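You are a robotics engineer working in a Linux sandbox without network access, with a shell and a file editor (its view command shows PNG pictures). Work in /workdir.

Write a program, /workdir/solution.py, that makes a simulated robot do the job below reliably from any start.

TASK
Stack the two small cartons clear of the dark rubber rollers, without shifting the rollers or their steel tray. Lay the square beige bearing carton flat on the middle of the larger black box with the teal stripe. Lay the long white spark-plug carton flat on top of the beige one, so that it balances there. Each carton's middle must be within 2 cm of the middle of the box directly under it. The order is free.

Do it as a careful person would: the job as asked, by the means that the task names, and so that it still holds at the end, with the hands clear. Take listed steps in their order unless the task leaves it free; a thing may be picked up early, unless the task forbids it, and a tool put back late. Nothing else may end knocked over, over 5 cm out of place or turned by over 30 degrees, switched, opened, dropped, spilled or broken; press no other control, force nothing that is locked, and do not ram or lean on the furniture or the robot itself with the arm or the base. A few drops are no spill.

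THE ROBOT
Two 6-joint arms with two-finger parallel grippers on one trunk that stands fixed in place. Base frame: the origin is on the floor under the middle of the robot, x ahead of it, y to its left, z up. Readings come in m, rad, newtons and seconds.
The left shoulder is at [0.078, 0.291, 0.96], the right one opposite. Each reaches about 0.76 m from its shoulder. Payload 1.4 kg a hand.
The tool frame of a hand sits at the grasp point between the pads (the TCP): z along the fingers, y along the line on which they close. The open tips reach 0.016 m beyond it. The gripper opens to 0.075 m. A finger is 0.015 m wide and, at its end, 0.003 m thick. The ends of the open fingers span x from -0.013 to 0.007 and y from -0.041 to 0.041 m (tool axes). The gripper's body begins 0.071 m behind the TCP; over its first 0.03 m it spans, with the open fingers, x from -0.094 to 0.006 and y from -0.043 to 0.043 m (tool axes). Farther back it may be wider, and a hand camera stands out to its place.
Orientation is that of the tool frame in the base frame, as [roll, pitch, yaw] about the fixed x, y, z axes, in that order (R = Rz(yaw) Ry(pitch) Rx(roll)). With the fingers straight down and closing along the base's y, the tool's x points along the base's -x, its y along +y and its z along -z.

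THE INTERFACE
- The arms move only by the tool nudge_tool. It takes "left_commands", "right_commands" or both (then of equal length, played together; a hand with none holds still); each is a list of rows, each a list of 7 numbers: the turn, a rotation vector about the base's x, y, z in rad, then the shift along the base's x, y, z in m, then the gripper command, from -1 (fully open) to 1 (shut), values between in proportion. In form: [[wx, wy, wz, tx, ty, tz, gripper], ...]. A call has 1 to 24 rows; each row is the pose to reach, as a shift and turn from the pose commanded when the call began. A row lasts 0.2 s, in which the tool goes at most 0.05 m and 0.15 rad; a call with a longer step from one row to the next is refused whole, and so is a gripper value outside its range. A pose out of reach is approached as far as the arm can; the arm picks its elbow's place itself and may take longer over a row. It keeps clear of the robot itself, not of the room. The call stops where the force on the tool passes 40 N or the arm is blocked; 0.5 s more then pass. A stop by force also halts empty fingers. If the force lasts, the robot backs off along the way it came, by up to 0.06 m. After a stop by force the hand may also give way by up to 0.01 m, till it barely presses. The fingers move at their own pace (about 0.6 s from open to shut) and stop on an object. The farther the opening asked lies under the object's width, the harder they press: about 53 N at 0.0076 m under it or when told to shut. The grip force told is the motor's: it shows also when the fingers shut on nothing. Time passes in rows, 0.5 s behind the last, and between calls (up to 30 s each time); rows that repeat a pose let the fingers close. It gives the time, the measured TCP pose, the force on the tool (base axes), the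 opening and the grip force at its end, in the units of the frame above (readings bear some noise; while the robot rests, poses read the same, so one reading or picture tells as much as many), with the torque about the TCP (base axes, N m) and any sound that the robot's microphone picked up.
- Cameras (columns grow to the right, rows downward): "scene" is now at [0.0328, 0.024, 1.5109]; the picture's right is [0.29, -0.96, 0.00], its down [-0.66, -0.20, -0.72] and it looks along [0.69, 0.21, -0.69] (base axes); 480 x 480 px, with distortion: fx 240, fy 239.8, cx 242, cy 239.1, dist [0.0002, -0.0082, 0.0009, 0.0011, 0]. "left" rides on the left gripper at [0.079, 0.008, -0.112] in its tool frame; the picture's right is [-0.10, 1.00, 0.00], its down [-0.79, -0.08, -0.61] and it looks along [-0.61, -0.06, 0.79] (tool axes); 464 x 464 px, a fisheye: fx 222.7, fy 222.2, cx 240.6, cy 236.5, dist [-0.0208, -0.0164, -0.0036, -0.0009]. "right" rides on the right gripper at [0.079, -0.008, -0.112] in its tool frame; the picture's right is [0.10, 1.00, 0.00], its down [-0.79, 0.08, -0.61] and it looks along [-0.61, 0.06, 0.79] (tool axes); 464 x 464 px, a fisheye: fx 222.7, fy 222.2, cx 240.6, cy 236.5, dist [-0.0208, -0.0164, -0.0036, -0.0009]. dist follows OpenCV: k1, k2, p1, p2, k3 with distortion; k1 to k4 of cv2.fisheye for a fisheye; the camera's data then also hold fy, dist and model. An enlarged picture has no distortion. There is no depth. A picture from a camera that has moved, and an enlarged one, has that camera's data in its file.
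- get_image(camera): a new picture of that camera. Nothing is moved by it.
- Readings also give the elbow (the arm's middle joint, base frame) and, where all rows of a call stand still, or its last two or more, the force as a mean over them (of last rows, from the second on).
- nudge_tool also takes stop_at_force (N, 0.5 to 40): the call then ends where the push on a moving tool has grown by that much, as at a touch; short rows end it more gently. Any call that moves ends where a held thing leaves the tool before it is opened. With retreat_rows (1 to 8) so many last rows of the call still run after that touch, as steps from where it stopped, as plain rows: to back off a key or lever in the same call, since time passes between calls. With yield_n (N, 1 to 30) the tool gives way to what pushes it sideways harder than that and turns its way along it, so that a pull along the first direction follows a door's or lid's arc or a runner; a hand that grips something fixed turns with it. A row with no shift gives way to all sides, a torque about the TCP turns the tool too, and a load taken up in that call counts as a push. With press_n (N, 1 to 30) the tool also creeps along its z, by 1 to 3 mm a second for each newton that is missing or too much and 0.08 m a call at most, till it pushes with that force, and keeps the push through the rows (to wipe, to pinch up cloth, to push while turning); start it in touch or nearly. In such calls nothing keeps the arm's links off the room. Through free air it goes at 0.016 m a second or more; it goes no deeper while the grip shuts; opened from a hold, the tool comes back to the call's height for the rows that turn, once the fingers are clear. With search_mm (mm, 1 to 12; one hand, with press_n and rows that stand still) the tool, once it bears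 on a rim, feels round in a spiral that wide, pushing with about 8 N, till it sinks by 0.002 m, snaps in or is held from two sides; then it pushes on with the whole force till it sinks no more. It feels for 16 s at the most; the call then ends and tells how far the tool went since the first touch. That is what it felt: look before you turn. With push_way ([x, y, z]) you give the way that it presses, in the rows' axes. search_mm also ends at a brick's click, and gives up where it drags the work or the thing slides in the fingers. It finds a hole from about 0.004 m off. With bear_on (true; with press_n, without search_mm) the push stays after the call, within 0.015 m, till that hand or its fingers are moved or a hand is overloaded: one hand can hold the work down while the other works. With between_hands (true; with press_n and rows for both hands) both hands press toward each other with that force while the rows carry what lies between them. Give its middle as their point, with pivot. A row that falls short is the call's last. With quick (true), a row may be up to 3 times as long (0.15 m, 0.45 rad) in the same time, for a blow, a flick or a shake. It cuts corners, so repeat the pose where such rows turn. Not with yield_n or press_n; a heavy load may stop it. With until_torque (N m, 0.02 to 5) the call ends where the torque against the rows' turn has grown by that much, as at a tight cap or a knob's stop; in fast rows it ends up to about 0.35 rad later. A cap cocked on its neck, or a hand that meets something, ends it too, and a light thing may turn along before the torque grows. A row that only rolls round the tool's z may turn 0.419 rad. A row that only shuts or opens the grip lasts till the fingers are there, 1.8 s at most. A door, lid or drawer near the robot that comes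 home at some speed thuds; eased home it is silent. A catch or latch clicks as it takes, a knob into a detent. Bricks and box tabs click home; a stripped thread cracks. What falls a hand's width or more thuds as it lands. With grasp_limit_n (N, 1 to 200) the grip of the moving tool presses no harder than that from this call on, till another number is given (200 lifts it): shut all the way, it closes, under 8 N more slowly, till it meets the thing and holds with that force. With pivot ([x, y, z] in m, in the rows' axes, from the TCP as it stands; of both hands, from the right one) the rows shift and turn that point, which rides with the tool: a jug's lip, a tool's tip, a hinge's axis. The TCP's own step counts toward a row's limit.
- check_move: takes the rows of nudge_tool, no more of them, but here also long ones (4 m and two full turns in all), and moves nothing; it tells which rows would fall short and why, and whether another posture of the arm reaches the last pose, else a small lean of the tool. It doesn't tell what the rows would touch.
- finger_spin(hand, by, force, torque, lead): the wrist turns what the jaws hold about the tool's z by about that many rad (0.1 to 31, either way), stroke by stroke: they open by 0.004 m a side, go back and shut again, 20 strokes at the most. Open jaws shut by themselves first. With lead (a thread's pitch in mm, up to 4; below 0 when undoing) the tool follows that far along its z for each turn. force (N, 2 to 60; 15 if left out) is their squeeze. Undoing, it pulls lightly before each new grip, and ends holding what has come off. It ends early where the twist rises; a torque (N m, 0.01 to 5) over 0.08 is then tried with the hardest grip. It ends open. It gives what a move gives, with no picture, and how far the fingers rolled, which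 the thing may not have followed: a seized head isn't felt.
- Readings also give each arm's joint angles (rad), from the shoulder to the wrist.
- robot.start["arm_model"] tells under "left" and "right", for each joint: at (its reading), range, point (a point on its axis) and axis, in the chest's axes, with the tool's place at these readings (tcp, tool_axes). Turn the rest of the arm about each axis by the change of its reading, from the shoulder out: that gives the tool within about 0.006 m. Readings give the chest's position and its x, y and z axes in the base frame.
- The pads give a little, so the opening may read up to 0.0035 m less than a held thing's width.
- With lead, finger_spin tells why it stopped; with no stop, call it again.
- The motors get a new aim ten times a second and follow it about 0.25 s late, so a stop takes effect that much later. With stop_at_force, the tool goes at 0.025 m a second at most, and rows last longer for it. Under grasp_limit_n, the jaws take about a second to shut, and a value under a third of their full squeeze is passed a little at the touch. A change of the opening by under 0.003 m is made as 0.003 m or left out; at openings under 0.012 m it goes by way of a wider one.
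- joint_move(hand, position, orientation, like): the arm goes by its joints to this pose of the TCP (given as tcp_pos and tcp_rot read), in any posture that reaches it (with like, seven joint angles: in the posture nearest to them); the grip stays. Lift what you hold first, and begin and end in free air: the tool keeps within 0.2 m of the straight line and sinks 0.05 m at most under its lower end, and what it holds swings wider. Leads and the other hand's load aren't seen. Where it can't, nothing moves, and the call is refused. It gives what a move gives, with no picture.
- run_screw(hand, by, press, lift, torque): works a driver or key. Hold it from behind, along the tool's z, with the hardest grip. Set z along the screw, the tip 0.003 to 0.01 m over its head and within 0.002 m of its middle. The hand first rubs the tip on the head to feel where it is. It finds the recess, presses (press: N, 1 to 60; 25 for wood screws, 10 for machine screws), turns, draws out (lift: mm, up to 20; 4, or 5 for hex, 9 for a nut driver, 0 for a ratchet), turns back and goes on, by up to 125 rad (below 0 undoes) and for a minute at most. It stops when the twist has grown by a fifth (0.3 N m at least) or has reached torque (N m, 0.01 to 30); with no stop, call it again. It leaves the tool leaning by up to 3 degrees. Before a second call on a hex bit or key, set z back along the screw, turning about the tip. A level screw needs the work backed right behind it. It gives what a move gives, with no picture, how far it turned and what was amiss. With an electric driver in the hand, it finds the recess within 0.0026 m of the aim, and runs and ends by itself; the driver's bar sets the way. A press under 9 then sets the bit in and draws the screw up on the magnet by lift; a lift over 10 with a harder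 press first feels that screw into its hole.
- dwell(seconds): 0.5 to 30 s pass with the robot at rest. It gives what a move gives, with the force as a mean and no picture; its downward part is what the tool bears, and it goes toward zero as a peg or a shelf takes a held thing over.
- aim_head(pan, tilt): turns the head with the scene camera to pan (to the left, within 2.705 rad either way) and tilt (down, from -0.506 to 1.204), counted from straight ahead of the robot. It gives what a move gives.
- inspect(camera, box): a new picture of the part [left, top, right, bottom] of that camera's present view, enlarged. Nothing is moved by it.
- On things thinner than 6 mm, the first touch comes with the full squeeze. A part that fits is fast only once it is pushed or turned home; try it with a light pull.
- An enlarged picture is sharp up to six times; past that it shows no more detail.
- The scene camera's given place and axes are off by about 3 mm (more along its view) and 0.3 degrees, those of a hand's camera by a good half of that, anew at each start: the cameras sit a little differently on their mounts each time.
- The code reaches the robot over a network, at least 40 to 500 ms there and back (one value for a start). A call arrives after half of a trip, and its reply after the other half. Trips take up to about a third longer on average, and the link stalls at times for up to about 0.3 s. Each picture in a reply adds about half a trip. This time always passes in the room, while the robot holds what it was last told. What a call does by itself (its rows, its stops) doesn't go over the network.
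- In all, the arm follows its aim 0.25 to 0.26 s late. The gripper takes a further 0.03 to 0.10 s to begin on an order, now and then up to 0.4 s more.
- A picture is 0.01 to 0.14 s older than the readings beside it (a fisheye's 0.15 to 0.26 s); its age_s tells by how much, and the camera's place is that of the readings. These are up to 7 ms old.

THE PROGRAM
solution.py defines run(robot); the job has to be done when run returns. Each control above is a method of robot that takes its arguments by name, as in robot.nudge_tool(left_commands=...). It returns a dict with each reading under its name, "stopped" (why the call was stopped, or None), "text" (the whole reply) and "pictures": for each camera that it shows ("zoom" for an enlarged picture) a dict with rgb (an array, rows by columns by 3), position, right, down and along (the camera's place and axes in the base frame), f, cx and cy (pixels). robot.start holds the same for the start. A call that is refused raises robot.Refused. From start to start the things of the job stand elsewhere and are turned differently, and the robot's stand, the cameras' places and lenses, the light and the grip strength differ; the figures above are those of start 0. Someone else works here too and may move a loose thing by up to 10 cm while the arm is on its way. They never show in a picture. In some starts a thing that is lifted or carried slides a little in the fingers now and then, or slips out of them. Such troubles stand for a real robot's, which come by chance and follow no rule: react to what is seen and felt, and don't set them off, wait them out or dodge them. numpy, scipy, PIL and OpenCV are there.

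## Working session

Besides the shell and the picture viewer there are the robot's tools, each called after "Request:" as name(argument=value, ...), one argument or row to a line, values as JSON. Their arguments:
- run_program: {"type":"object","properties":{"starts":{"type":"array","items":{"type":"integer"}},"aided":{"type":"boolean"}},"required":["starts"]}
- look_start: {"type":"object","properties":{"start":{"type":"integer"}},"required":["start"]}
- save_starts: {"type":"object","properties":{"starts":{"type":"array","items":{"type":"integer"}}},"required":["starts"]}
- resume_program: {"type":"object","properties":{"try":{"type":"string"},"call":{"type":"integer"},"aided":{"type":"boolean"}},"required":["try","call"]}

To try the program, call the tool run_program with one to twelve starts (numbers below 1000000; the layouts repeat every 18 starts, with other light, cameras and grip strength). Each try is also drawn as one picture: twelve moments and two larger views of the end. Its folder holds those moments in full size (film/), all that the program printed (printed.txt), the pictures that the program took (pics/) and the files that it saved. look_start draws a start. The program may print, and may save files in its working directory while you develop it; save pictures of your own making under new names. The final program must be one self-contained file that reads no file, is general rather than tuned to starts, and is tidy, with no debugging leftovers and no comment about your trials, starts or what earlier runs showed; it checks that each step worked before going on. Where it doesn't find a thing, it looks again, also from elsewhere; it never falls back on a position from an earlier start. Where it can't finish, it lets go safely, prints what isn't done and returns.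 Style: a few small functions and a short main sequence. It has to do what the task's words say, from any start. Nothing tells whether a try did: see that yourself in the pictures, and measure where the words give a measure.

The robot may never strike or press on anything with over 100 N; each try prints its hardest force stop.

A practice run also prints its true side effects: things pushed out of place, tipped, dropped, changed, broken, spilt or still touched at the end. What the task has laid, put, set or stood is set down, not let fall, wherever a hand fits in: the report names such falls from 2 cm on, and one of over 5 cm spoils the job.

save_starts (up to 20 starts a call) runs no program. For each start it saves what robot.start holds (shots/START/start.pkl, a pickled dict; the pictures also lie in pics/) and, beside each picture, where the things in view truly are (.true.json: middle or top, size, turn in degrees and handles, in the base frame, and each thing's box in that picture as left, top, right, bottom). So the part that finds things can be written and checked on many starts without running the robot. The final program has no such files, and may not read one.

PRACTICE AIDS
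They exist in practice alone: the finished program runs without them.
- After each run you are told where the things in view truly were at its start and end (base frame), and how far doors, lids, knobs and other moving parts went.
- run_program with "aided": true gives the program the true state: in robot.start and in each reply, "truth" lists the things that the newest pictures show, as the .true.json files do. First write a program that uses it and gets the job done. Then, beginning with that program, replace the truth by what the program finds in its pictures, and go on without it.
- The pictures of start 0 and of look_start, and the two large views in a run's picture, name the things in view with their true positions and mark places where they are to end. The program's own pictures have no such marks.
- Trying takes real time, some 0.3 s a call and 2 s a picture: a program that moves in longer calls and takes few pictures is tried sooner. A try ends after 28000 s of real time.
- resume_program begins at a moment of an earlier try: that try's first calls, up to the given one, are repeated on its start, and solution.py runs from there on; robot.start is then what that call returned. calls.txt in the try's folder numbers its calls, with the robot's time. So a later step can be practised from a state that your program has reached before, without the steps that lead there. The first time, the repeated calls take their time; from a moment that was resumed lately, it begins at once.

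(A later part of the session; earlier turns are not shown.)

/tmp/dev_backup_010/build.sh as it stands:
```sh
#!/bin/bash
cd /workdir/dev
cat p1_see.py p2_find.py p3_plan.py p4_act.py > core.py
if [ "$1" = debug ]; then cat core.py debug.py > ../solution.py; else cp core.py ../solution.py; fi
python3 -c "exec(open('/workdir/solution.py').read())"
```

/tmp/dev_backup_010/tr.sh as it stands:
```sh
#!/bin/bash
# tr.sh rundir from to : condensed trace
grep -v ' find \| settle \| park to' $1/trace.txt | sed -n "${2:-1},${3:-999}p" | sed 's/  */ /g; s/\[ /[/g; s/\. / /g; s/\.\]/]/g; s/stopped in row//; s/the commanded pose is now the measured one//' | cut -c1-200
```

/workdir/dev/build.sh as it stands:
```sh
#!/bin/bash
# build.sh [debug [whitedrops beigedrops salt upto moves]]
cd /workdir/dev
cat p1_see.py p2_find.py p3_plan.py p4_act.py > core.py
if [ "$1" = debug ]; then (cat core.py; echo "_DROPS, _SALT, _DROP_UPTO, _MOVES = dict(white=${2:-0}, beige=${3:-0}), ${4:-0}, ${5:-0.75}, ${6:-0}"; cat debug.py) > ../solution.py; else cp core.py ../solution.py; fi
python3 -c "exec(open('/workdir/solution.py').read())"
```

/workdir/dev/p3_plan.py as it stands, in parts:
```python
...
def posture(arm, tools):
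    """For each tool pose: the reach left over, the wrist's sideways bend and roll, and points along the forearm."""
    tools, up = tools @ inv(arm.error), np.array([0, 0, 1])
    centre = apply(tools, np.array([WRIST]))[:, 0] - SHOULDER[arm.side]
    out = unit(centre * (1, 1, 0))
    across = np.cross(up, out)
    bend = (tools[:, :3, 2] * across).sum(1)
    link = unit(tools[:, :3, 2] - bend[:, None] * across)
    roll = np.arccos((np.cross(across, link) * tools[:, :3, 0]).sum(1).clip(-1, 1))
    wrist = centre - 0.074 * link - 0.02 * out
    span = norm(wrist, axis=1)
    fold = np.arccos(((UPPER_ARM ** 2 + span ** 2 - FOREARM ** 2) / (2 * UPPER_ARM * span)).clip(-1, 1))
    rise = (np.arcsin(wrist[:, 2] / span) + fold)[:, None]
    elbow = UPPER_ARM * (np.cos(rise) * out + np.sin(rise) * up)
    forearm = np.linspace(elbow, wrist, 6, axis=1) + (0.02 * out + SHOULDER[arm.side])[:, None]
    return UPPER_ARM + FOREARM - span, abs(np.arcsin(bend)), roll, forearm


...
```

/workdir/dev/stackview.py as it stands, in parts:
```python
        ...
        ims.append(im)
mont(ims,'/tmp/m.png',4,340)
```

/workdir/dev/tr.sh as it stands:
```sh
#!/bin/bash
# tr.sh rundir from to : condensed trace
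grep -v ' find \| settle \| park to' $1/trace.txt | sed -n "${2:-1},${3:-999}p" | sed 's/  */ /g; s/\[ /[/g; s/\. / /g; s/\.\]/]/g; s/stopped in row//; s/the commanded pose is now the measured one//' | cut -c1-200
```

Request:
run_program(
  starts=[0,9,13,3],
  aided=true,
)

```text
start 0: the program ran to its end; ended at 283 s after 177 calls; force stops 0; side effects: none; picture: runs/021_start0/film.png
truly, at the start (base frame, m): bearing box middle [0.643, -0.022, 0.842], turned 0.0 degrees; brake shoe box middle [0.585, 0.178, 0.82], turned -124.0 degrees; spark plug box middle [0.537, -0.04, 0.85], turned 0.0 degrees; blast air valve middle [0.338, 0.43, 0.935], turned to -0.0 degrees (shut 0.0, open 90.0); handlebar grip middle [0.57, -0.003, 0.819], turned 0.0 degrees; handlebar grip middle [0.57, -0.04, 0.819], turned 0.0 degrees; steel parts tray middle [0.57, -0.04, 0.812], turned 0.0 degrees; handlebar grip middle [0.57, -0.077, 0.819], turned 0.0 degrees; filter press door middle [0.724, 0.087, 0.934], turned to 0.0 degrees (shut 0.0, open 110.0)
truly, at the end (base frame, m): bearing box middle [0.578, 0.184, 0.85], turned -12.0 degrees; brake shoe box middle [0.58, 0.182, 0.82], turned -127.0 degrees; spark plug box middle [0.58, 0.184, 0.874], turned -11.0 degrees
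truly, parts that move: blast air valve turns from 0 (shut) to 90 (open) degrees: -0 at the start, -0 to -0 on the way, -0 at the end; filter press door turns from 0 (shut) to 110 (open) degrees: 0 at the start, 0 to 0 on the way, 0 at the end; filter press key slides from 0 (shut) to 4 (open) mm: -0 at the start, -0 to -0 on the way, -0 at the end; filter press ram slides from 0 (shut) to 155 (open) mm: 0 at the start, 0 to 0 on the way, 0 at the end; waste oil bucket handle turns from 93 (shut) to -93 (open) degrees: 93 at the start, 93 to 93 on the way, 93 at the end
Looking again: the beige carton is no longer in the hand.
Both cartons are stacked on the black box.

start 9: the program ran to its end; ended at 299 s after 181 calls; force stops 0; side effects: none; picture: runs/021_start9/film.png
truly, at the start (base frame, m): bearing box middle [0.643, -0.072, 0.842], turned 0.0 degrees; brake shoe box middle [0.636, 0.122, 0.82], turned -171.0 degrees; spark plug box middle [0.537, -0.09, 0.85], turned 0.0 degrees; blast air valve middle [0.338, 0.38, 0.935], turned to -0.0 degrees (shut 0.0, open 90.0); handlebar grip middle [0.57, -0.127, 0.819], turned 0.0 degrees; handlebar grip middle [0.57, -0.09, 0.819], turned 0.0 degrees; steel parts tray middle [0.57, -0.09, 0.812], turned 0.0 degrees; handlebar grip middle [0.57, -0.053, 0.819], turned 0.0 degrees; filter press door middle [0.724, 0.037, 0.934], turned to 0.0 degrees (shut 0.0, open 110.0)
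truly, at the end (base frame, m): bearing box middle [0.633, 0.123, 0.85], turned 1.0 degrees; brake shoe box middle [0.636, 0.123, 0.82], turned -171.0 degrees; spark plug box middle [0.63, 0.126, 0.874], turned -9.0 degrees; handlebar grip middle [0.57, -0.127, 0.819], turned 0.0 degrees
truly, parts that move: blast air valve turns from 0 (shut) to 90 (open) degrees: -0 at the start, -0 to -0 on the way, -0 at the end; filter press door turns from 0 (shut) to 110 (open) degrees: 0 at the start, 0 to 0 on the way, 0 at the end; filter press key slides from 0 (shut) to 4 (open) mm: -0 at the start, -0 to -0 on the way, -0 at the end; filter press ram slides from 0 (shut) to 155 (open) mm: 0 at the start, 0 to 0 on the way, 0 at the end; waste oil bucket handle turns from 93 (shut) to -93 (open) degrees: 93 at the start, 93 to 93 on the way, 93 at the end
Looking again: the beige carton is no longer in the hand.
Both cartons are stacked on the black box.

start 13: the program ran to its end; ended at 912 s after 409 calls; force stops 0; side effects: none; picture: runs/021_start13/film.png
truly, at the start (base frame, m): bearing box middle [0.643, -0.022, 0.842], turned 0.0 degrees; brake shoe box middle [0.652, 0.136, 0.82], turned 98.0 degrees; spark plug box middle [0.537, -0.04, 0.85], turned 0.0 degrees; blast air valve middle [0.338, 0.43, 0.935], turned to -0.0 degrees (shut 0.0, open 90.0); handlebar grip middle [0.57, -0.077, 0.819], turned 0.0 degrees; handlebar grip middle [0.57, -0.04, 0.819], turned 0.0 degrees; steel parts tray middle [0.57, -0.04, 0.812], turned 0.0 degrees; handlebar grip middle [0.57, -0.003, 0.819], turned 0.0 degrees; filter press door middle [0.724, 0.087, 0.934], turned to 0.0 degrees (shut 0.0, open 110.0)
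truly, at the end (base frame, m): bearing box middle [0.635, 0.039, 0.827], turned 0.0 degrees; brake shoe box middle [0.652, 0.136, 0.82], turned 98.0 degrees; spark plug box middle [0.537, -0.04, 0.85], turned 0.0 degrees
truly, parts that move: blast air valve turns from 0 (shut) to 90 (open) degrees: -0 at the start, -0 to -0 on the way, -0 at the end; filter press door turns from 0 (shut) to 110 (open) degrees: 0 at the start, 0 to 0 on the way, 0 at the end; filter press key slides from 0 (shut) to 4 (open) mm: -0 at the start, -0 to -0 on the way, -0 at the end; filter press ram slides from 0 (shut) to 155 (open) mm: 0 at the start, 0 to 0 on the way, 0 at the end; waste oil bucket handle turns from 93 (shut) to -93 (open) degrees: 93 at the start, 93 to 93 on the way, 93 at the end
Looking again: the beige carton is no longer in the hand.
Looking again: no hand can get at the beige carton.
solution.py:473: RuntimeWarning: invalid value encountered in arcsin
  return UPPER_ARM + FOREARM - span, abs(np.arcsin(bend)), roll, forearm
Looking again: no hand can get at the beige carton.
Looking again: no hand can get at the beige carton.
Looking again: no hand can get at the beige carton.
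Looking again: no hand can get at the beige carton.
Looking again: no hand can get at the beige carton.
Looking again: no hand can get at the beige carton.
Looking again: no hand can get at the beige carton.
Looking again: no hand can get at the beige carton.
Looking again: no hand can get at the beige carton.
Looking again: no hand can get at the beige carton.
Not done: the beige carton does not lie on the middle of the black box.
Not done: the white carton does not lie on the middle of the beige box.

start 3: the program ran to its end; ended at 407 s after 237 calls; force stops 0; side effects: none; picture: runs/021_start3/film.png
truly, at the start (base frame, m): bearing box middle [0.693, -0.072, 0.842], turned 0.0 degrees; brake shoe box middle [0.583, 0.162, 0.82], turned 91.0 degrees; spark plug box middle [0.587, -0.09, 0.85], turned 0.0 degrees; blast air valve middle [0.388, 0.38, 0.935], turned to -0.0 degrees (shut 0.0, open 90.0); handlebar grip middle [0.62, -0.127, 0.819], turned 0.0 degrees; handlebar grip middle [0.62, -0.09, 0.819], turned 0.0 degrees; steel parts tray middle [0.62, -0.09, 0.812], turned 0.0 degrees; handlebar grip middle [0.62, -0.053, 0.819], turned 0.0 degrees
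truly, at the end (base frame, m): bearing box middle [0.586, 0.162, 0.85], turned -9.0 degrees; brake shoe box middle [0.583, 0.162, 0.82], turned 91.0 degrees; spark plug box middle [0.586, 0.162, 0.874], turned 39.0 degrees; blast air valve middle [0.388, 0.38, 0.935], turned to -0.0 degrees (shut 0.0, open 90.0)
truly, parts that move: blast air valve turns from 0 (shut) to 90 (open) degrees: -0 at the start, -0 to -0 on the way, -0 at the end; filter press door turns from 0 (shut) to 110 (open) degrees: 0 at the start, 0 to 0 on the way, 0 at the end; filter press key slides from 0 (shut) to 4 (open) mm: -0 at the start, -0 to -0 on the way, -0 at the end; filter press ram slides from 0 (shut) to 155 (open) mm: 0 at the start, 0 to 0 on the way, 0 at the end; waste oil bucket handle turns from 93 (shut) to -93 (open) degrees: 93 at the start, 93 to 93 on the way, 93 at the end
Looking again: the beige carton is no longer in the hand.
Both cartons are stacked on the black box.
```

```bash
cd /workdir/dev; ./tr.sh ../runs/021_start0 | sed -n 24,75p | cut -c1-190; grep 'truth' ../runs/021_start0/trace.txt | sed 's/.*brake/brake/; s/spark.*//; s/beari.*//' | uniq -c
```

```text
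 shut 0.0576 13.7
 37s #24 l carry to [627.4 -16.2 891.6] hd -10 tl 51 x1 off [-2.3 3.2 -18.1] 1.8 lag -19 w 57.6 F [2.5 -1.8 -2.2]
 truth beari [634 -16 867] -3/21 brake [585 178 820] -124/0 spark [537 -40 850] 0/0
 v5 check_hold beige 0.49 d [10.2 -2.2 8.9] [0.9 -0 3.3]
 v5 locate all 0.46 d [-1.2 -1.1 -0.3] [0 0.1 -0.2]
 40s #27 l carry to [611.8 32.2 876.8] hd -7 tl 55 x1 off [-6.8 1 -9.2] 1.8 lag -28 w 57.6 F [0.6 -0.2 -2.3]
 truth beari [616 30 865] 0/17 brake [585 178 820] -124/0 spark [537 -40 850] 0/0
 v6 check_hold beige 0.50 d [0.8 0.5 0.1] [-0.4 0 0.7]
 v6 locate all 0.47 d [2.3 0.3 -1.1] [0.3 -0 0.4]
 INJECTED DROP row 1
 46s #30 l carry to [599.8 80.1 860.7] hd -5 tl 59 x1 off [7.8 -3.2 20 ] 2.9 lag 0 w 17.6 F [3.4 -1.6 -1.5]
PRINT Looking again: the beige carton is no longer in the hand.
 stack False beige 0.00 white 0.35 loose 0.86
 65s #41 l hand_views to [330 130 1000] hd -14 tl 29 x1 off [-5 0.5 -2.9] 1.4 lag -3 w 75.0 F [0.4 0.2 0.3]
 67s #42 l hand_views to [541.3 136.6 960 ] hd -14 tl 28 x1 off [0.8 -2.7 5.5] 0.8 lag 3 w 75.0 F [-6.7 1.8 -1.4]
 v9 locate all 0.49 d [-3.8 -1.6 -3.2] [0.7 0.5 -1 ]
 77s #48 r hand_views to [330 -170 1000] hd 14 tl 29 x1 off [-4.6 1.7 -2 ] 0.9 lag -2 w 75.0 F [-1.2 -2.1 -0.1]
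 79s #49 r hand_views to [485.6 -1.1 960 ] hd 14 tl 28 x1 off [3.3 -0.7 7.3] 1.3 lag 5 w 75.0 F [-2.9 -1.9 0.2]
 v10 locate all 0.44 d [2.1 -8.6 3.4] [1.7 3.6 -5.3]
 TUMBLED v[8, 9, 10] beige 0.66 [631.3 91.8 809.9] [176.7 -0.6 -1.8]
 97s #55 l hand_views to [330 130 1000] hd -14 tl 29 x1 off [-3.7 4.9 -0.5] 1.2 lag -1 w 75.0 F [-1.1 2.7 -1.6]
 99s #56 l hand_views to [462.6 5.9 960 ] hd -14 tl 28 x1 off [1.9 -1.5 2.5] 0.9 lag 2 w 75.0 F [-6 4.1 -2.3]
 v11 locate all 0.52 d [-0.5 2.4 1.3] [-1.4 -0.1 0.5]
 109s #62 r hand_views to [330 -170 1000] hd 14 tl 29 x1 off [-4.6 -0.9 -1.8] 1.2 lag -2 w 75.0 F [-2.9 -2 -2.2]
 111s #63 r hand_views to [470.6 -79.9 960 ] hd 14 tl 28 x1 off [1.7 -1.9 1.1] 0.7 lag -1 w 75.0 F [-4.7 -3.7 -1.7]
 v12 locate all 0.48 d [-1.4 1.3 -0.4] [-0.8 1.3 0 ]
 TUMBLED v[8, 11, 12] white 0.71 [540.4 -40.4 850 ] [-0.1 0.4 -0.6]
WORLD black [586.7 177.9 820 ] tray [575 -39.8 812.5] beige [631.3 91.5 810 ] [176 0 0] white [540.5 -40.4 850 ] [0 0 0]
STEP ('left', 'beige', array([586.7, 177.9, 840 ])) black cost 2.1 open 69 rel [180 0 0] left err [-3.3 -5.7 -9.9] [0.9 -4.2 -0.8] right err [-1.1 7 -3.3] [-0.9 -4.8 5.3]
 126s #69 l pick to [330 130 1000] hd -14 tl 29 x1 off [-6.6 5 -1.8] 1.1 lag -2 w 69.0 F [-2.3 2.2 -1.6]
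 129s #70 l pick to [584.8 101.3 960 ] hd -4 tl 42 x1 off [-2.1 -4.6 3.8] 0.7 lag 2 w 69.0 F [-9.2 3.3 -2.1]
 v13 locate all 0.55 d [1.8 -1.1 1.8] [0.4 -0.1 0.3]
 v13 sight beige 0.80 d [-1.9 -0.2 -1.6] [0.1 -0.1 -0 ]
 133s #73 l approach to [596.6 101.8 916.7] hd -15 tl 36 x1 off [3.7 0 1.7] 0.9 lag 4 w 75.0 F [-6.4 1.6 -0.8]
 134s #74 l approach to [604.7 99.5 892.7] hd -15 tl 36 x1 off [1.3 0.4 3.5] 0.3 lag 7 w 75.0 F [-4.3 1.6 1 ]
 135s #75 l approach to [608.4 98.4 881.6] hd -15 tl 36 x1 off [1.5 -1.2 0 ] 0.4 lag 7 w 75.0 F [8.2 -2.5 2.6]
 136s #76 l approach to [610.7 97.8 875 ] hd -15 tl 36 x1 off [-1 0.1 -1.3] 0.3 lag 6 w 75.0 F [3.8 -2.8 1 ]
 v14 sight beige 0.78 d [-0.4 2.7 1.4] [-0 0.3 0.6]
 139s #79 l approach to [617.6 95.9 854.4] hd -15 tl 36 x1 off [-1.3 2 -1.7] 0.7 lag 4 w 75.0 F [-3 1.6 0.1]
 140s #80 l approach to [620.8 95 845 ] hd -15 tl 36 x1 off [0.4 0.2 1 ] 0.1 lag 5 w 75.0 F [-5 2.4 0 ]
 v15 sight beige 0.73 d [-1 0.5 1.1] [0 -0.2 1.1]
 144s #83 l approach to [625.7 93.6 828.4] hd -15 tl 36 x1 off [0.1 0.3 -0.1] 0.2 lag 5 w 75.0 F [-5.2 2.4 1.7]
 146s #84 l approach to [628.4 92.8 820.1] hd -15 tl 36 x1 off [0.3 0.2 0.2] 0.1 lag 5 w 75.0 F [-8 2.7 -0.4]
 shut 0.0584 8.6
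 150s #86 l carry to [611.1 98.1 902.6] hd -15 tl 36 x1 off [-4 1.6 -23.4] 2.5 lag -18 w 56.8 F [1.8 -0.7 -2.6]
 truth beari [607 96 864] -14/150 brake [580 182 820] -127/0 spark [537 -40 850] 0/0
 v16 check_hold beige 0.53 d [5.8 -1.9 -3.5] [-4.4 0 1.7]
 v16 locate all 0.44 d [0.8 -2.7 -0.2] [0.4 -0.5 -1.3]
 154s #89 l carry to [587.2 140.1 899.5] hd -13 tl 36 x1 off [-4.3 -0.7 -2.5] 0.9 lag -20 w 56.8 F [-2.8 0.7 -4.1]
 truth beari [585 132 884] -11/148 brake [580 182 820] -127/0 spark [537 -40 850] 0/0
 v17 check_hold beige 0.52 d [1.2 -0.3 -0.9] [0.1 0 0.7]
 v17 locate all 0.41 d [1.4 3.3 -0.7] [0.2 0.5 0.5]
      6 brake [585. 178. 820.] -124/0 
     18 brake [580. 182. 820.] -127/0 
```

View /workdir/runs/021_start13/film.png

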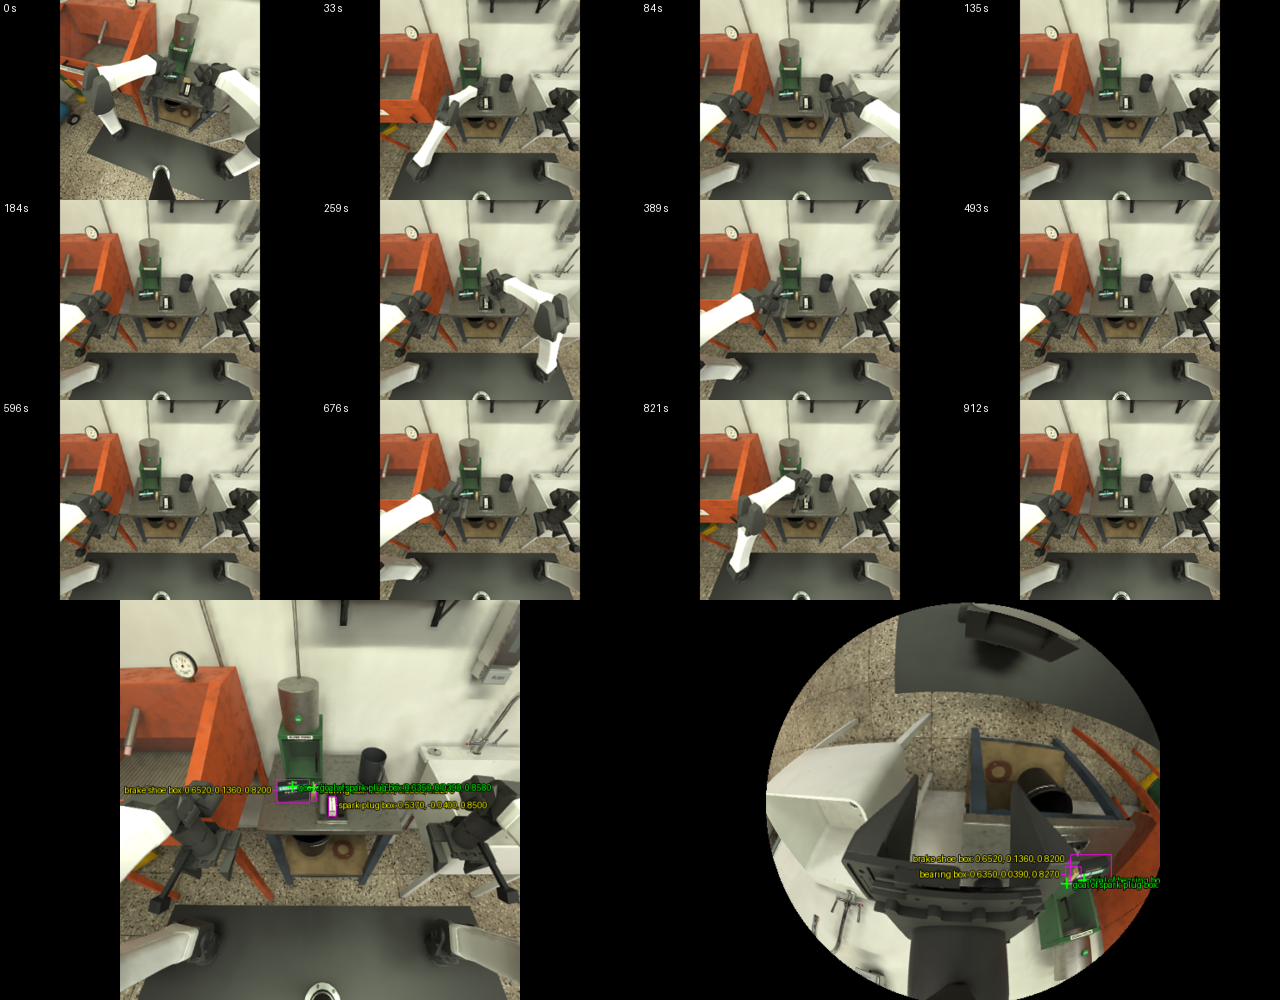

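```bash
cd /workdir/dev; sed -i 's/    bend = (tools\[:, :3, 2\] \* across).sum(1)$/    bend = (tools[:, :3, 2] * across).sum(1).clip(-1, 1)/' p3_plan.py; grep -n 'bend = ' p3_plan.py; ./build.sh; python3 -m pyflakes ../solution.py 2>&1 | head; wc -l ../solution.py; for f in p1_see p2_find p3_plan p4_act; do cp $f.py old/${f}_v022.py; done
```

```text
45:    bend = (tools[:, :3, 2] * across).sum(1).clip(-1, 1)
python3.13: No module named pyflakes
947 ../solution.py
```

Request:
run_program(
  starts=[7001,7002,7003,7004,7005,7006,7007,7008,7009,7010,7011,7012],
)

```text
start 7001: the program ran to its end; ended at 186 s after 104 calls; force stops 0; side effects: none; picture: runs/022_start7001/film.png
truly, at the start (base frame, m): bearing box middle [0.643, -0.022, 0.842], turned 0.0 degrees; brake shoe box middle [0.544, 0.141, 0.82], turned 126.0 degrees; spark plug box middle [0.537, -0.04, 0.85], turned 0.0 degrees; handlebar grip middle [0.57, -0.077, 0.819], turned 0.0 degrees; blast air valve middle [0.338, 0.43, 0.935], turned to -0.0 degrees (shut 0.0, open 90.0); handlebar grip middle [0.57, -0.04, 0.819], turned 0.0 degrees; steel parts tray middle [0.57, -0.04, 0.812], turned 0.0 degrees; handlebar grip middle [0.57, -0.003, 0.819], turned 0.0 degrees
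truly, at the end (base frame, m): bearing box middle [0.545, 0.141, 0.85], turned -21.0 degrees; brake shoe box middle [0.544, 0.141, 0.82], turned 126.0 degrees; spark plug box middle [0.544, 0.143, 0.874], turned -19.0 degrees; blast air valve middle [0.338, 0.43, 0.935], turned to -0.0 degrees (shut 0.0, open 90.0)
truly, parts that move: blast air valve turns from 0 (shut) to 90 (open) degrees: -0 at the start, -0 to -0 on the way, -0 at the end; filter press door turns from 0 (shut) to 110 (open) degrees: 0 at the start, 0 to 0 on the way, 0 at the end; filter press key slides from 0 (shut) to 4 (open) mm: -0 at the start, -0 to -0 on the way, -0 at the end; filter press ram slides from 0 (shut) to 155 (open) mm: 0 at the start, 0 to 0 on the way, 0 at the end; waste oil bucket handle turns from 93 (shut) to -93 (open) degrees: 93 at the start, 93 to 93 on the way, 93 at the end
Both cartons are stacked on the black box.

start 7002: the program ran to its end; ended at 152 s after 107 calls; force stops 0; side effects: none; picture: runs/022_start7002/film.png
truly, at the start (base frame, m): bearing box middle [0.643, -0.022, 0.842], turned 0.0 degrees; brake shoe box middle [0.585, 0.178, 0.82], turned -124.0 degrees; spark plug box middle [0.537, -0.04, 0.85], turned 0.0 degrees; blast air valve middle [0.338, 0.43, 0.935], turned to -0.0 degrees (shut 0.0, open 90.0); handlebar grip middle [0.57, -0.003, 0.819], turned 0.0 degrees; handlebar grip middle [0.57, -0.04, 0.819], turned 0.0 degrees; handlebar grip middle [0.57, -0.077, 0.819], turned 0.0 degrees; steel parts tray middle [0.57, -0.04, 0.812], turned 0.0 degrees; filter press door middle [0.724, 0.087, 0.934], turned to 0.0 degrees (shut 0.0, open 110.0)
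truly, at the end (base frame, m): bearing box middle [0.584, 0.181, 0.85], turned 1.0 degrees; brake shoe box middle [0.585, 0.178, 0.82], turned -124.0 degrees; spark plug box middle [0.583, 0.181, 0.874], turned -10.0 degrees
truly, parts that move: blast air valve turns from 0 (shut) to 90 (open) degrees: -0 at the start, -0 to -0 on the way, -0 at the end; filter press door turns from 0 (shut) to 110 (open) degrees: 0 at the start, 0 to 0 on the way, 0 at the end; filter press key slides from 0 (shut) to 4 (open) mm: -0 at the start, -0 to -0 on the way, -0 at the end; filter press ram slides from 0 (shut) to 155 (open) mm: 0 at the start, 0 to 0 on the way, 0 at the end; waste oil bucket handle turns from 93 (shut) to -93 (open) degrees: 93 at the start, 93 to 93 on the way, 93 at the end
Both cartons are stacked on the black box.

start 7003: the program ran to its end; ended at 141 s after 101 calls; force stops 0; side effects: none; picture: runs/022_start7003/film.png
truly, at the start (base frame, m): bearing box middle [0.643, 0.028, 0.842], turned 0.0 degrees; brake shoe box middle [0.616, 0.183, 0.82], turned -116.0 degrees; spark plug box middle [0.537, 0.01, 0.85], turned 0.0 degrees; blast air valve middle [0.338, 0.48, 0.935], turned to -0.0 degrees (shut 0.0, open 90.0); handlebar grip middle [0.57, 0.047, 0.819], turned 0.0 degrees; handlebar grip middle [0.57, 0.01, 0.819], turned 0.0 degrees; steel parts tray middle [0.57, 0.01, 0.812], turned 0.0 degrees; handlebar grip middle [0.57, -0.027, 0.819], turned 0.0 degrees; filter press door middle [0.724, 0.137, 0.934], turned to 0.0 degrees (shut 0.0, open 110.0)
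truly, at the end (base frame, m): bearing box middle [0.614, 0.187, 0.85], turned -5.0 degrees; brake shoe box middle [0.616, 0.183, 0.82], turned -116.0 degrees; spark plug box middle [0.613, 0.189, 0.874], turned -10.0 degrees; blast air valve middle [0.338, 0.48, 0.935], turned to -0.0 degrees (shut 0.0, open 90.0)
truly, parts that move: blast air valve turns from 0 (shut) to 90 (open) degrees: -0 at the start, -0 to -0 on the way, -0 at the end; filter press door turns from 0 (shut) to 110 (open) degrees: 0 at the start, 0 to 0 on the way, 0 at the end; filter press key slides from 0 (shut) to 4 (open) mm: -0 at the start, -0 to -0 on the way, -0 at the end; filter press ram slides from 0 (shut) to 155 (open) mm: 0 at the start, 0 to 0 on the way, 0 at the end; waste oil bucket handle turns from 93 (shut) to -93 (open) degrees: 93 at the start, 93 to 93 on the way, 93 at the end
Both cartons are stacked on the black box.

start 7004: the program ran to its end; ended at 169 s after 111 calls; force stops 0; side effects: none; picture: runs/022_start7004/film.png
truly, at the start (base frame, m): bearing box middle [0.643, -0.072, 0.842], turned 0.0 degrees; brake shoe box middle [0.596, 0.163, 0.82], turned 75.0 degrees; spark plug box middle [0.537, -0.09, 0.85], turned 0.0 degrees; blast air valve middle [0.338, 0.38, 0.935], turned to -0.0 degrees (shut 0.0, open 90.0); handlebar grip middle [0.57, -0.127, 0.819], turned 0.0 degrees; handlebar grip middle [0.57, -0.09, 0.819], turned 0.0 degrees; handlebar grip middle [0.57, -0.053, 0.819], turned 0.0 degrees; steel parts tray middle [0.57, -0.09, 0.812], turned 0.0 degrees; filter press door middle [0.724, 0.037, 0.934], turned to 0.0 degrees (shut 0.0, open 110.0)
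truly, at the end (base frame, m): bearing box middle [0.594, 0.162, 0.85], turned 38.0 degrees; brake shoe box middle [0.596, 0.163, 0.82], turned 75.0 degrees; spark plug box middle [0.593, 0.164, 0.874], turned 11.0 degrees; handlebar grip middle [0.57, -0.127, 0.819], turned 0.0 degrees
truly, parts that move: blast air valve turns from 0 (shut) to 90 (open) degrees: -0 at the start, -0 to -0 on the way, -0 at the end; filter press door turns from 0 (shut) to 110 (open) degrees: 0 at the start, 0 to 0 on the way, 0 at the end; filter press key slides from 0 (shut) to 4 (open) mm: -0 at the start, -0 to -0 on the way, -0 at the end; filter press ram slides from 0 (shut) to 155 (open) mm: 0 at the start, 0 to 0 on the way, 0 at the end; waste oil bucket handle turns from 93 (shut) to -93 (open) degrees: 93 at the start, 93 to 93 on the way, 93 at the end
Both cartons are stacked on the black box.

start 7005: the program ran to its end; ended at 432 s after 249 calls; force stops 0; side effects: none; picture: runs/022_start7005/film.png
truly, at the start (base frame, m): bearing box middle [0.693, -0.072, 0.842], turned 0.0 degrees; brake shoe box middle [0.583, 0.162, 0.82], turned 91.0 degrees; spark plug box middle [0.587, -0.09, 0.85], turned 0.0 degrees; blast air valve middle [0.388, 0.38, 0.935], turned to -0.0 degrees (shut 0.0, open 90.0); handlebar grip middle [0.62, -0.127, 0.819], turned 0.0 degrees; handlebar grip middle [0.62, -0.09, 0.819], turned 0.0 degrees; steel parts tray middle [0.62, -0.09, 0.812], turned 0.0 degrees; handlebar grip middle [0.62, -0.053, 0.819], turned 0.0 degrees
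truly, at the end (base frame, m): bearing box middle [0.581, 0.161, 0.85], turned 30.0 degrees; brake shoe box middle [0.583, 0.162, 0.82], turned 91.0 degrees; spark plug box middle [0.581, 0.164, 0.874], turned -8.0 degrees; blast air valve middle [0.388, 0.38, 0.935], turned to -0.0 degrees (shut 0.0, open 90.0)
truly, parts that move: blast air valve turns from 0 (shut) to 90 (open) degrees: -0 at the start, -0 to -0 on the way, -0 at the end; filter press door turns from 0 (shut) to 110 (open) degrees: 0 at the start, 0 to 0 on the way, 0 at the end; filter press key slides from 0 (shut) to 4 (open) mm: -0 at the start, -0 to -0 on the way, -0 at the end; filter press ram slides from 0 (shut) to 155 (open) mm: 0 at the start, 0 to 0 on the way, 0 at the end; waste oil bucket handle turns from 93 (shut) to -93 (open) degrees: 93 at the start, 93 to 93 on the way, 93 at the end
Looking again: the right arm was stopped in row 2 (right hand): the held thing left the tool; the commanded pose is now the measured one.
Both cartons are stacked on the black box.

start 7006: the program ran to its end; ended at 150 s after 102 calls; force stops 0; side effects: none; picture: runs/022_start7006/film.png
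truly, at the start (base frame, m): bearing box middle [0.643, -0.022, 0.842], turned 0.0 degrees; brake shoe box middle [0.583, 0.169, 0.82], turned 71.0 degrees; spark plug box middle [0.537, -0.04, 0.85], turned 0.0 degrees; blast air valve middle [0.338, 0.43, 0.935], turned to -0.0 degrees (shut 0.0, open 90.0); handlebar grip middle [0.57, -0.003, 0.819], turned 0.0 degrees; handlebar grip middle [0.57, -0.04, 0.819], turned 0.0 degrees; steel parts tray middle [0.57, -0.04, 0.812], turned 0.0 degrees; handlebar grip middle [0.57, -0.077, 0.819], turned 0.0 degrees; filter press door middle [0.724, 0.087, 0.934], turned to 0.0 degrees (shut 0.0, open 110.0)
truly, at the end (base frame, m): bearing box middle [0.58, 0.169, 0.85], turned 0.0 degrees; brake shoe box middle [0.583, 0.169, 0.82], turned 71.0 degrees; spark plug box middle [0.579, 0.171, 0.874], turned -9.0 degrees
truly, parts that move: blast air valve turns from 0 (shut) to 90 (open) degrees: -0 at the start, -0 to -0 on the way, -0 at the end; filter press door turns from 0 (shut) to 110 (open) degrees: 0 at the start, 0 to 0 on the way, 0 at the end; filter press key slides from 0 (shut) to 4 (open) mm: -0 at the start, -0 to -0 on the way, -0 at the end; filter press ram slides from 0 (shut) to 155 (open) mm: 0 at the start, 0 to 0 on the way, 0 at the end; waste oil bucket handle turns from 93 (shut) to -93 (open) degrees: 93 at the start, 93 to 93 on the way, 93 at the end
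Both cartons are stacked on the black box.

start 7007: the program ran to its end; ended at 149 s after 107 calls; force stops 0; side effects: none; picture: runs/022_start7007/film.png
truly, at the start (base frame, m): bearing box middle [0.643, -0.022, 0.842], turned 0.0 degrees; brake shoe box middle [0.658, 0.155, 0.82], turned 85.0 degrees; spark plug box middle [0.537, -0.04, 0.85], turned 0.0 degrees; blast air valve middle [0.338, 0.43, 0.935], turned to -0.0 degrees (shut 0.0, open 90.0); handlebar grip middle [0.57, -0.077, 0.819], turned 0.0 degrees; handlebar grip middle [0.57, -0.04, 0.819], turned 0.0 degrees; handlebar grip middle [0.57, -0.003, 0.819], turned 0.0 degrees; steel parts tray middle [0.57, -0.04, 0.812], turned 0.0 degrees; filter press door middle [0.724, 0.087, 0.934], turned to 0.0 degrees (shut 0.0, open 110.0); filter press key middle [0.726, 0.09, 1.13], slid to -0.0 (shut 0.0, open 0.004)
truly, at the end (base frame, m): bearing box middle [0.657, 0.16, 0.85], turned -9.0 degrees; brake shoe box middle [0.658, 0.155, 0.82], turned 85.0 degrees; spark plug box middle [0.653, 0.161, 0.874], turned -10.0 degrees
truly, parts that move: blast air valve turns from 0 (shut) to 90 (open) degrees: -0 at the start, -0 to -0 on the way, -0 at the end; filter press door turns from 0 (shut) to 110 (open) degrees: 0 at the start, 0 to 0 on the way, -0 at the end; filter press key slides from 0 (shut) to 4 (open) mm: -0 at the start, -0 to -0 on the way, -0 at the end; filter press ram slides from 0 (shut) to 155 (open) mm: 0 at the start, 0 to 0 on the way, 0 at the end; waste oil bucket handle turns from 93 (shut) to -93 (open) degrees: 93 at the start, 93 to 93 on the way, 93 at the end
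Both cartons are stacked on the black box.

start 7008: the program ran to its end; ended at 305 s after 175 calls; force stops 0; side effects: none; picture: runs/022_start7008/film.png
truly, at the start (base frame, m): bearing box middle [0.693, -0.072, 0.842], turned 0.0 degrees; brake shoe box middle [0.626, 0.066, 0.82], turned -91.0 degrees; spark plug box middle [0.587, -0.09, 0.85], turned 0.0 degrees; blast air valve middle [0.388, 0.38, 0.935], turned to -0.0 degrees (shut 0.0, open 90.0); handlebar grip middle [0.62, -0.127, 0.819], turned 0.0 degrees; handlebar grip middle [0.62, -0.09, 0.819], turned 0.0 degrees; steel parts tray middle [0.62, -0.09, 0.812], turned 0.0 degrees; handlebar grip middle [0.62, -0.053, 0.819], turned 0.0 degrees
truly, at the end (base frame, m): bearing box middle [0.623, 0.065, 0.85], turned 18.0 degrees; brake shoe box middle [0.626, 0.066, 0.82], turned -91.0 degrees; spark plug box middle [0.621, 0.066, 0.874], turned 31.0 degrees; blast air valve middle [0.388, 0.38, 0.935], turned to -0.0 degrees (shut 0.0, open 90.0)
truly, parts that move: blast air valve turns from 0 (shut) to 90 (open) degrees: -0 at the start, -0 to -0 on the way, -0 at the end; filter press door turns from 0 (shut) to 110 (open) degrees: 0 at the start, 0 to 0 on the way, 0 at the end; filter press key slides from 0 (shut) to 4 (open) mm: -0 at the start, -0 to -0 on the way, -0 at the end; filter press ram slides from 0 (shut) to 155 (open) mm: 0 at the start, 0 to 0 on the way, 0 at the end; waste oil bucket handle turns from 93 (shut) to -93 (open) degrees: 93 at the start, 93 to 93 on the way, 93 at the end
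Looking again: the right arm was stopped in row 6 (right hand): the held thing left the tool; the commanded pose is now the measured one.
Both cartons are stacked on the black box.

start 7009: the program ran to its end; ended at 158 s after 103 calls; force stops 0; side effects: none; picture: runs/022_start7009/film.png
truly, at the start (base frame, m): bearing box middle [0.643, -0.022, 0.842], turned 0.0 degrees; brake shoe box middle [0.563, 0.175, 0.82], turned -134.0 degrees; spark plug box middle [0.537, -0.04, 0.85], turned 0.0 degrees; blast air valve middle [0.338, 0.43, 0.935], turned to -0.0 degrees (shut 0.0, open 90.0); handlebar grip middle [0.57, -0.077, 0.819], turned 0.0 degrees; handlebar grip middle [0.57, -0.04, 0.819], turned 0.0 degrees; steel parts tray middle [0.57, -0.04, 0.812], turned 0.0 degrees; handlebar grip middle [0.57, -0.003, 0.819], turned 0.0 degrees; filter press door middle [0.724, 0.087, 0.934], turned to 0.0 degrees (shut 0.0, open 110.0)
truly, at the end (base frame, m): bearing box middle [0.561, 0.175, 0.85], turned -11.0 degrees; brake shoe box middle [0.563, 0.175, 0.82], turned -134.0 degrees; spark plug box middle [0.562, 0.177, 0.874], turned -9.0 degrees; blast air valve middle [0.338, 0.43, 0.935], turned to -0.0 degrees (shut 0.0, open 90.0)
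truly, parts that move: blast air valve turns from 0 (shut) to 90 (open) degrees: -0 at the start, -0 to -0 on the way, -0 at the end; filter press door turns from 0 (shut) to 110 (open) degrees: 0 at the start, 0 to 0 on the way, 0 at the end; filter press key slides from 0 (shut) to 4 (open) mm: -0 at the start, -0 to -0 on the way, -0 at the end; filter press ram slides from 0 (shut) to 155 (open) mm: 0 at the start, 0 to 0 on the way, 0 at the end; waste oil bucket handle turns from 93 (shut) to -93 (open) degrees: 93 at the start, 93 to 93 on the way, 93 at the end
Both cartons are stacked on the black box.

start 7010: the program ran to its end; ended at 150 s after 100 calls; force stops 0; side effects: none; picture: runs/022_start7010/film.png
truly, at the start (base frame, m): bearing box middle [0.643, -0.022, 0.842], turned 0.0 degrees; brake shoe box middle [0.528, 0.124, 0.82], turned -15.0 degrees; spark plug box middle [0.537, -0.04, 0.85], turned 0.0 degrees; blast air valve middle [0.338, 0.43, 0.935], turned to -0.0 degrees (shut 0.0, open 90.0); handlebar grip middle [0.57, -0.077, 0.819], turned 0.0 degrees; handlebar grip middle [0.57, -0.04, 0.819], turned 0.0 degrees; steel parts tray middle [0.57, -0.04, 0.812], turned 0.0 degrees; handlebar grip middle [0.57, -0.003, 0.819], turned 0.0 degrees; filter press door middle [0.724, 0.087, 0.934], turned to 0.0 degrees (shut 0.0, open 110.0)
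truly, at the end (base frame, m): bearing box middle [0.532, 0.125, 0.85], turned -20.0 degrees; brake shoe box middle [0.528, 0.124, 0.82], turned -15.0 degrees; spark plug box middle [0.531, 0.126, 0.874], turned -19.0 degrees
truly, parts that move: blast air valve turns from 0 (shut) to 90 (open) degrees: -0 at the start, -0 to -0 on the way, -0 at the end; filter press door turns from 0 (shut) to 110 (open) degrees: 0 at the start, 0 to 0 on the way, 0 at the end; filter press key slides from 0 (shut) to 4 (open) mm: -0 at the start, -0 to -0 on the way, -0 at the end; filter press ram slides from 0 (shut) to 155 (open) mm: 0 at the start, 0 to 0 on the way, 0 at the end; waste oil bucket handle turns from 93 (shut) to -93 (open) degrees: 93 at the start, 93 to 93 on the way, 93 at the end
Both cartons are stacked on the black box.

start 7011: the program ran to its end; ended at 233 s after 146 calls; force stops 0; side effects: none; picture: runs/022_start7011/film.png
truly, at the start (base frame, m): bearing box middle [0.643, -0.072, 0.842], turned 0.0 degrees; brake shoe box middle [0.636, 0.122, 0.82], turned -171.0 degrees; spark plug box middle [0.537, -0.09, 0.85], turned 0.0 degrees; blast air valve middle [0.338, 0.38, 0.935], turned to -0.0 degrees (shut 0.0, open 90.0); handlebar grip middle [0.57, -0.127, 0.819], turned 0.0 degrees; handlebar grip middle [0.57, -0.09, 0.819], turned 0.0 degrees; steel parts tray middle [0.57, -0.09, 0.812], turned 0.0 degrees; handlebar grip middle [0.57, -0.053, 0.819], turned 0.0 degrees; filter press door middle [0.724, 0.037, 0.934], turned to 0.0 degrees (shut 0.0, open 110.0)
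truly, at the end (base frame, m): bearing box middle [0.633, 0.121, 0.85], turned 29.0 degrees; brake shoe box middle [0.636, 0.122, 0.82], turned -171.0 degrees; spark plug box middle [0.631, 0.123, 0.874], turned -9.0 degrees; handlebar grip middle [0.57, -0.127, 0.819], turned 0.0 degrees
truly, parts that move: blast air valve turns from 0 (shut) to 90 (open) degrees: -0 at the start, -0 to -0 on the way, -0 at the end; filter press door turns from 0 (shut) to 110 (open) degrees: 0 at the start, 0 to 0 on the way, 0 at the end; filter press key slides from 0 (shut) to 4 (open) mm: -0 at the start, -0 to -0 on the way, -0 at the end; filter press ram slides from 0 (shut) to 155 (open) mm: 0 at the start, 0 to 0 on the way, 0 at the end; waste oil bucket handle turns from 93 (shut) to -93 (open) degrees: 93 at the start, 93 to 93 on the way, 93 at the end
Looking again: the left arm was stopped in row 5 (left hand): the held thing left the tool; the commanded pose is now the measured one.
Both cartons are stacked on the black box.

start 7012: the program ran to its end; ended at 153 s after 103 calls; force stops 0; side effects: none; picture: runs/022_start7012/film.png
truly, at the start (base frame, m): bearing box middle [0.643, -0.022, 0.842], turned 0.0 degrees; brake shoe box middle [0.582, 0.179, 0.82], turned -22.0 degrees; spark plug box middle [0.537, -0.04, 0.85], turned 0.0 degrees; blast air valve middle [0.338, 0.43, 0.935], turned to -0.0 degrees (shut 0.0, open 90.0); handlebar grip middle [0.57, -0.077, 0.819], turned 0.0 degrees; handlebar grip middle [0.57, -0.04, 0.819], turned 0.0 degrees; handlebar grip middle [0.57, -0.003, 0.819], turned 0.0 degrees; steel parts tray middle [0.57, -0.04, 0.812], turned 0.0 degrees; filter press door middle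 [0.724, 0.087, 0.934], turned to 0.0 degrees (shut 0.0, open 110.0); filter press key middle [0.726, 0.09, 1.13], slid to -0.0 (shut 0.0, open 0.004)
truly, at the end (base frame, m): bearing box middle [0.584, 0.181, 0.85], turned 0.0 degrees; brake shoe box middle [0.582, 0.179, 0.82], turned -22.0 degrees; spark plug box middle [0.583, 0.183, 0.874], turned -10.0 degrees
truly, parts that move: blast air valve turns from 0 (shut) to 90 (open) degrees: -0 at the start, -0 to -0 on the way, -0 at the end; filter press door turns from 0 (shut) to 110 (open) degrees: 0 at the start, 0 to 0 on the way, 0 at the end; filter press key slides from 0 (shut) to 4 (open) mm: -0 at the start, -0 to -0 on the way, -0 at the end; filter press ram slides from 0 (shut) to 155 (open) mm: 0 at the start, 0 to 0 on the way, 0 at the end; waste oil bucket handle turns from 93 (shut) to -93 (open) degrees: 93 at the start, 93 to 93 on the way, 93 at the end
Both cartons are stacked on the black box.
```

```bash
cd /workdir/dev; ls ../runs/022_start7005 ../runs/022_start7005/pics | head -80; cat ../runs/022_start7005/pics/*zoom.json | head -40
```

```text
../runs/022_start7005:
calls.txt
film
film.png
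pics
printed.txt
solution.py

../runs/022_start7005/pics:
000_left.json
000_left.png
000_right.json
000_right.png
000_scene.json
000_scene.png
005_scene.json
005_scene.png
006_zoom.json
006_zoom.png
011_right.json
011_right.png
017_right.json
017_right.png
023_right.json
023_right.png
031_right.json
031_right.png
042_scene.json
042_scene.png
043_zoom.json
043_zoom.png
048_left.json
048_left.png
057_right.json
057_right.png
066_left.json
066_left.png
075_right.json
075_right.png
084_right.json
084_right.png
090_right.json
090_right.png
095_right.json
095_right.png
102_right.json
102_right.png
107_right.json
107_right.png
112_right.json
112_right.png
115_right.json
115_right.png
118_right.json
118_right.png
124_right.json
124_right.png
134_scene.json
134_scene.png
135_zoom.json
135_zoom.png
140_left.json
140_left.png
148_right.json
148_right.png
156_left.json
156_left.png
164_right.json
164_right.png
172_right.json
172_right.png
177_right.json
177_right.png
183_right.json
183_right.png
189_right.json
189_right.png
193_right.json
193_right.png
196_right.json
{"position": [0.0306, -0.0, 1.5016], "right": [-0.0004, -1.0, 0.0], "down": [-0.7709, 0.0003, -0.6369], "along": [0.6369, -0.0002, -0.7709], "f": 668.2, "cx": 184.1, "cy": 270.6, "age_s": 0.098}{"position": [0.0306, -0.0, 1.5016], "right": [-0.0004, -1.0, 0.0], "down": [-0.7709, 0.0003, -0.6369], "along": [0.6369, -0.0002, -0.7709], "f": 668.2, "cx": 184.1, "cy": 270.6, "age_s": 0.092}{"position": [0.0306, -0.0, 1.5016], "right": [-0.0004, -1.0, 0.0], "down": [-0.7709, 0.0003, -0.6369], "along": [0.6369, -0.0002, -0.7709], "f": 668.2, "cx": 184.1, "cy": 270.6, "age_s": 0.087}{"position": [0.0306, -0.0, 1.5016], "right": [-0.0004, -1.0, 0.0], "down": [-0.7709, 0.0003, -0.6369], "along": [0.6369, -0.0002, -0.7709], "f": 668.2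, "cx": 184.1, "cy": 270.6, "age_s": 0.117}{"position": [0.0306, -0.0, 1.5016], "right": [-0.0004, -1.0, 0.0], "down": [-0.7709, 0.0003, -0.6369], "along": [0.6369, -0.0002, -0.7709], "f": 668.2, "cx": 184.1, "cy": 270.6, "age_s": 0.091}
```

```bash
cd /workdir/dev; cat > firstlast.py <<'EOF'
"""firstlast.py rundirs : first and last zoom side by side + difference -> /tmp/m.png"""
import sys, glob, cv2, numpy as np
rows=[]
for d in sys.argv[1:]:
    z=sorted(glob.glob(d+'/pics/*zoom.png')); a,b=cv2.imread(z[0]),cv2.imread(z[-1])
    b=cv2.resize(b,a.shape[1::-1]); h,w=a.shape[:2]
    crop=lambda im: cv2.resize(im[int(h*.25):int(h*.7),int(w*.2):int(w*.8)],None,fx=1.6,fy=1.6,interpolation=cv2.INTER_CUBIC)
    df=np.clip(128+2*(b.astype(int)-a),0,255).astype(np.uint8)
    r=np.hstack([crop(a),crop(b),crop(df)]); r=cv2.resize(r,(1380,int(r.shape[0]*1380/r.shape[1])))
    cv2.putText(r,d.split('_')[-1],(4,16),0,.55,(0,255,255),2); rows.append(r)
cv2.imwrite('/tmp/m.png',np.vstack(rows))
EOF
rm -f /tmp/m.png; python3 firstlast.py ../runs/022_start7005 ../runs/022_start7008 ../runs/022_start7011 ../runs/022_start7001
```

```text
(no output)
```

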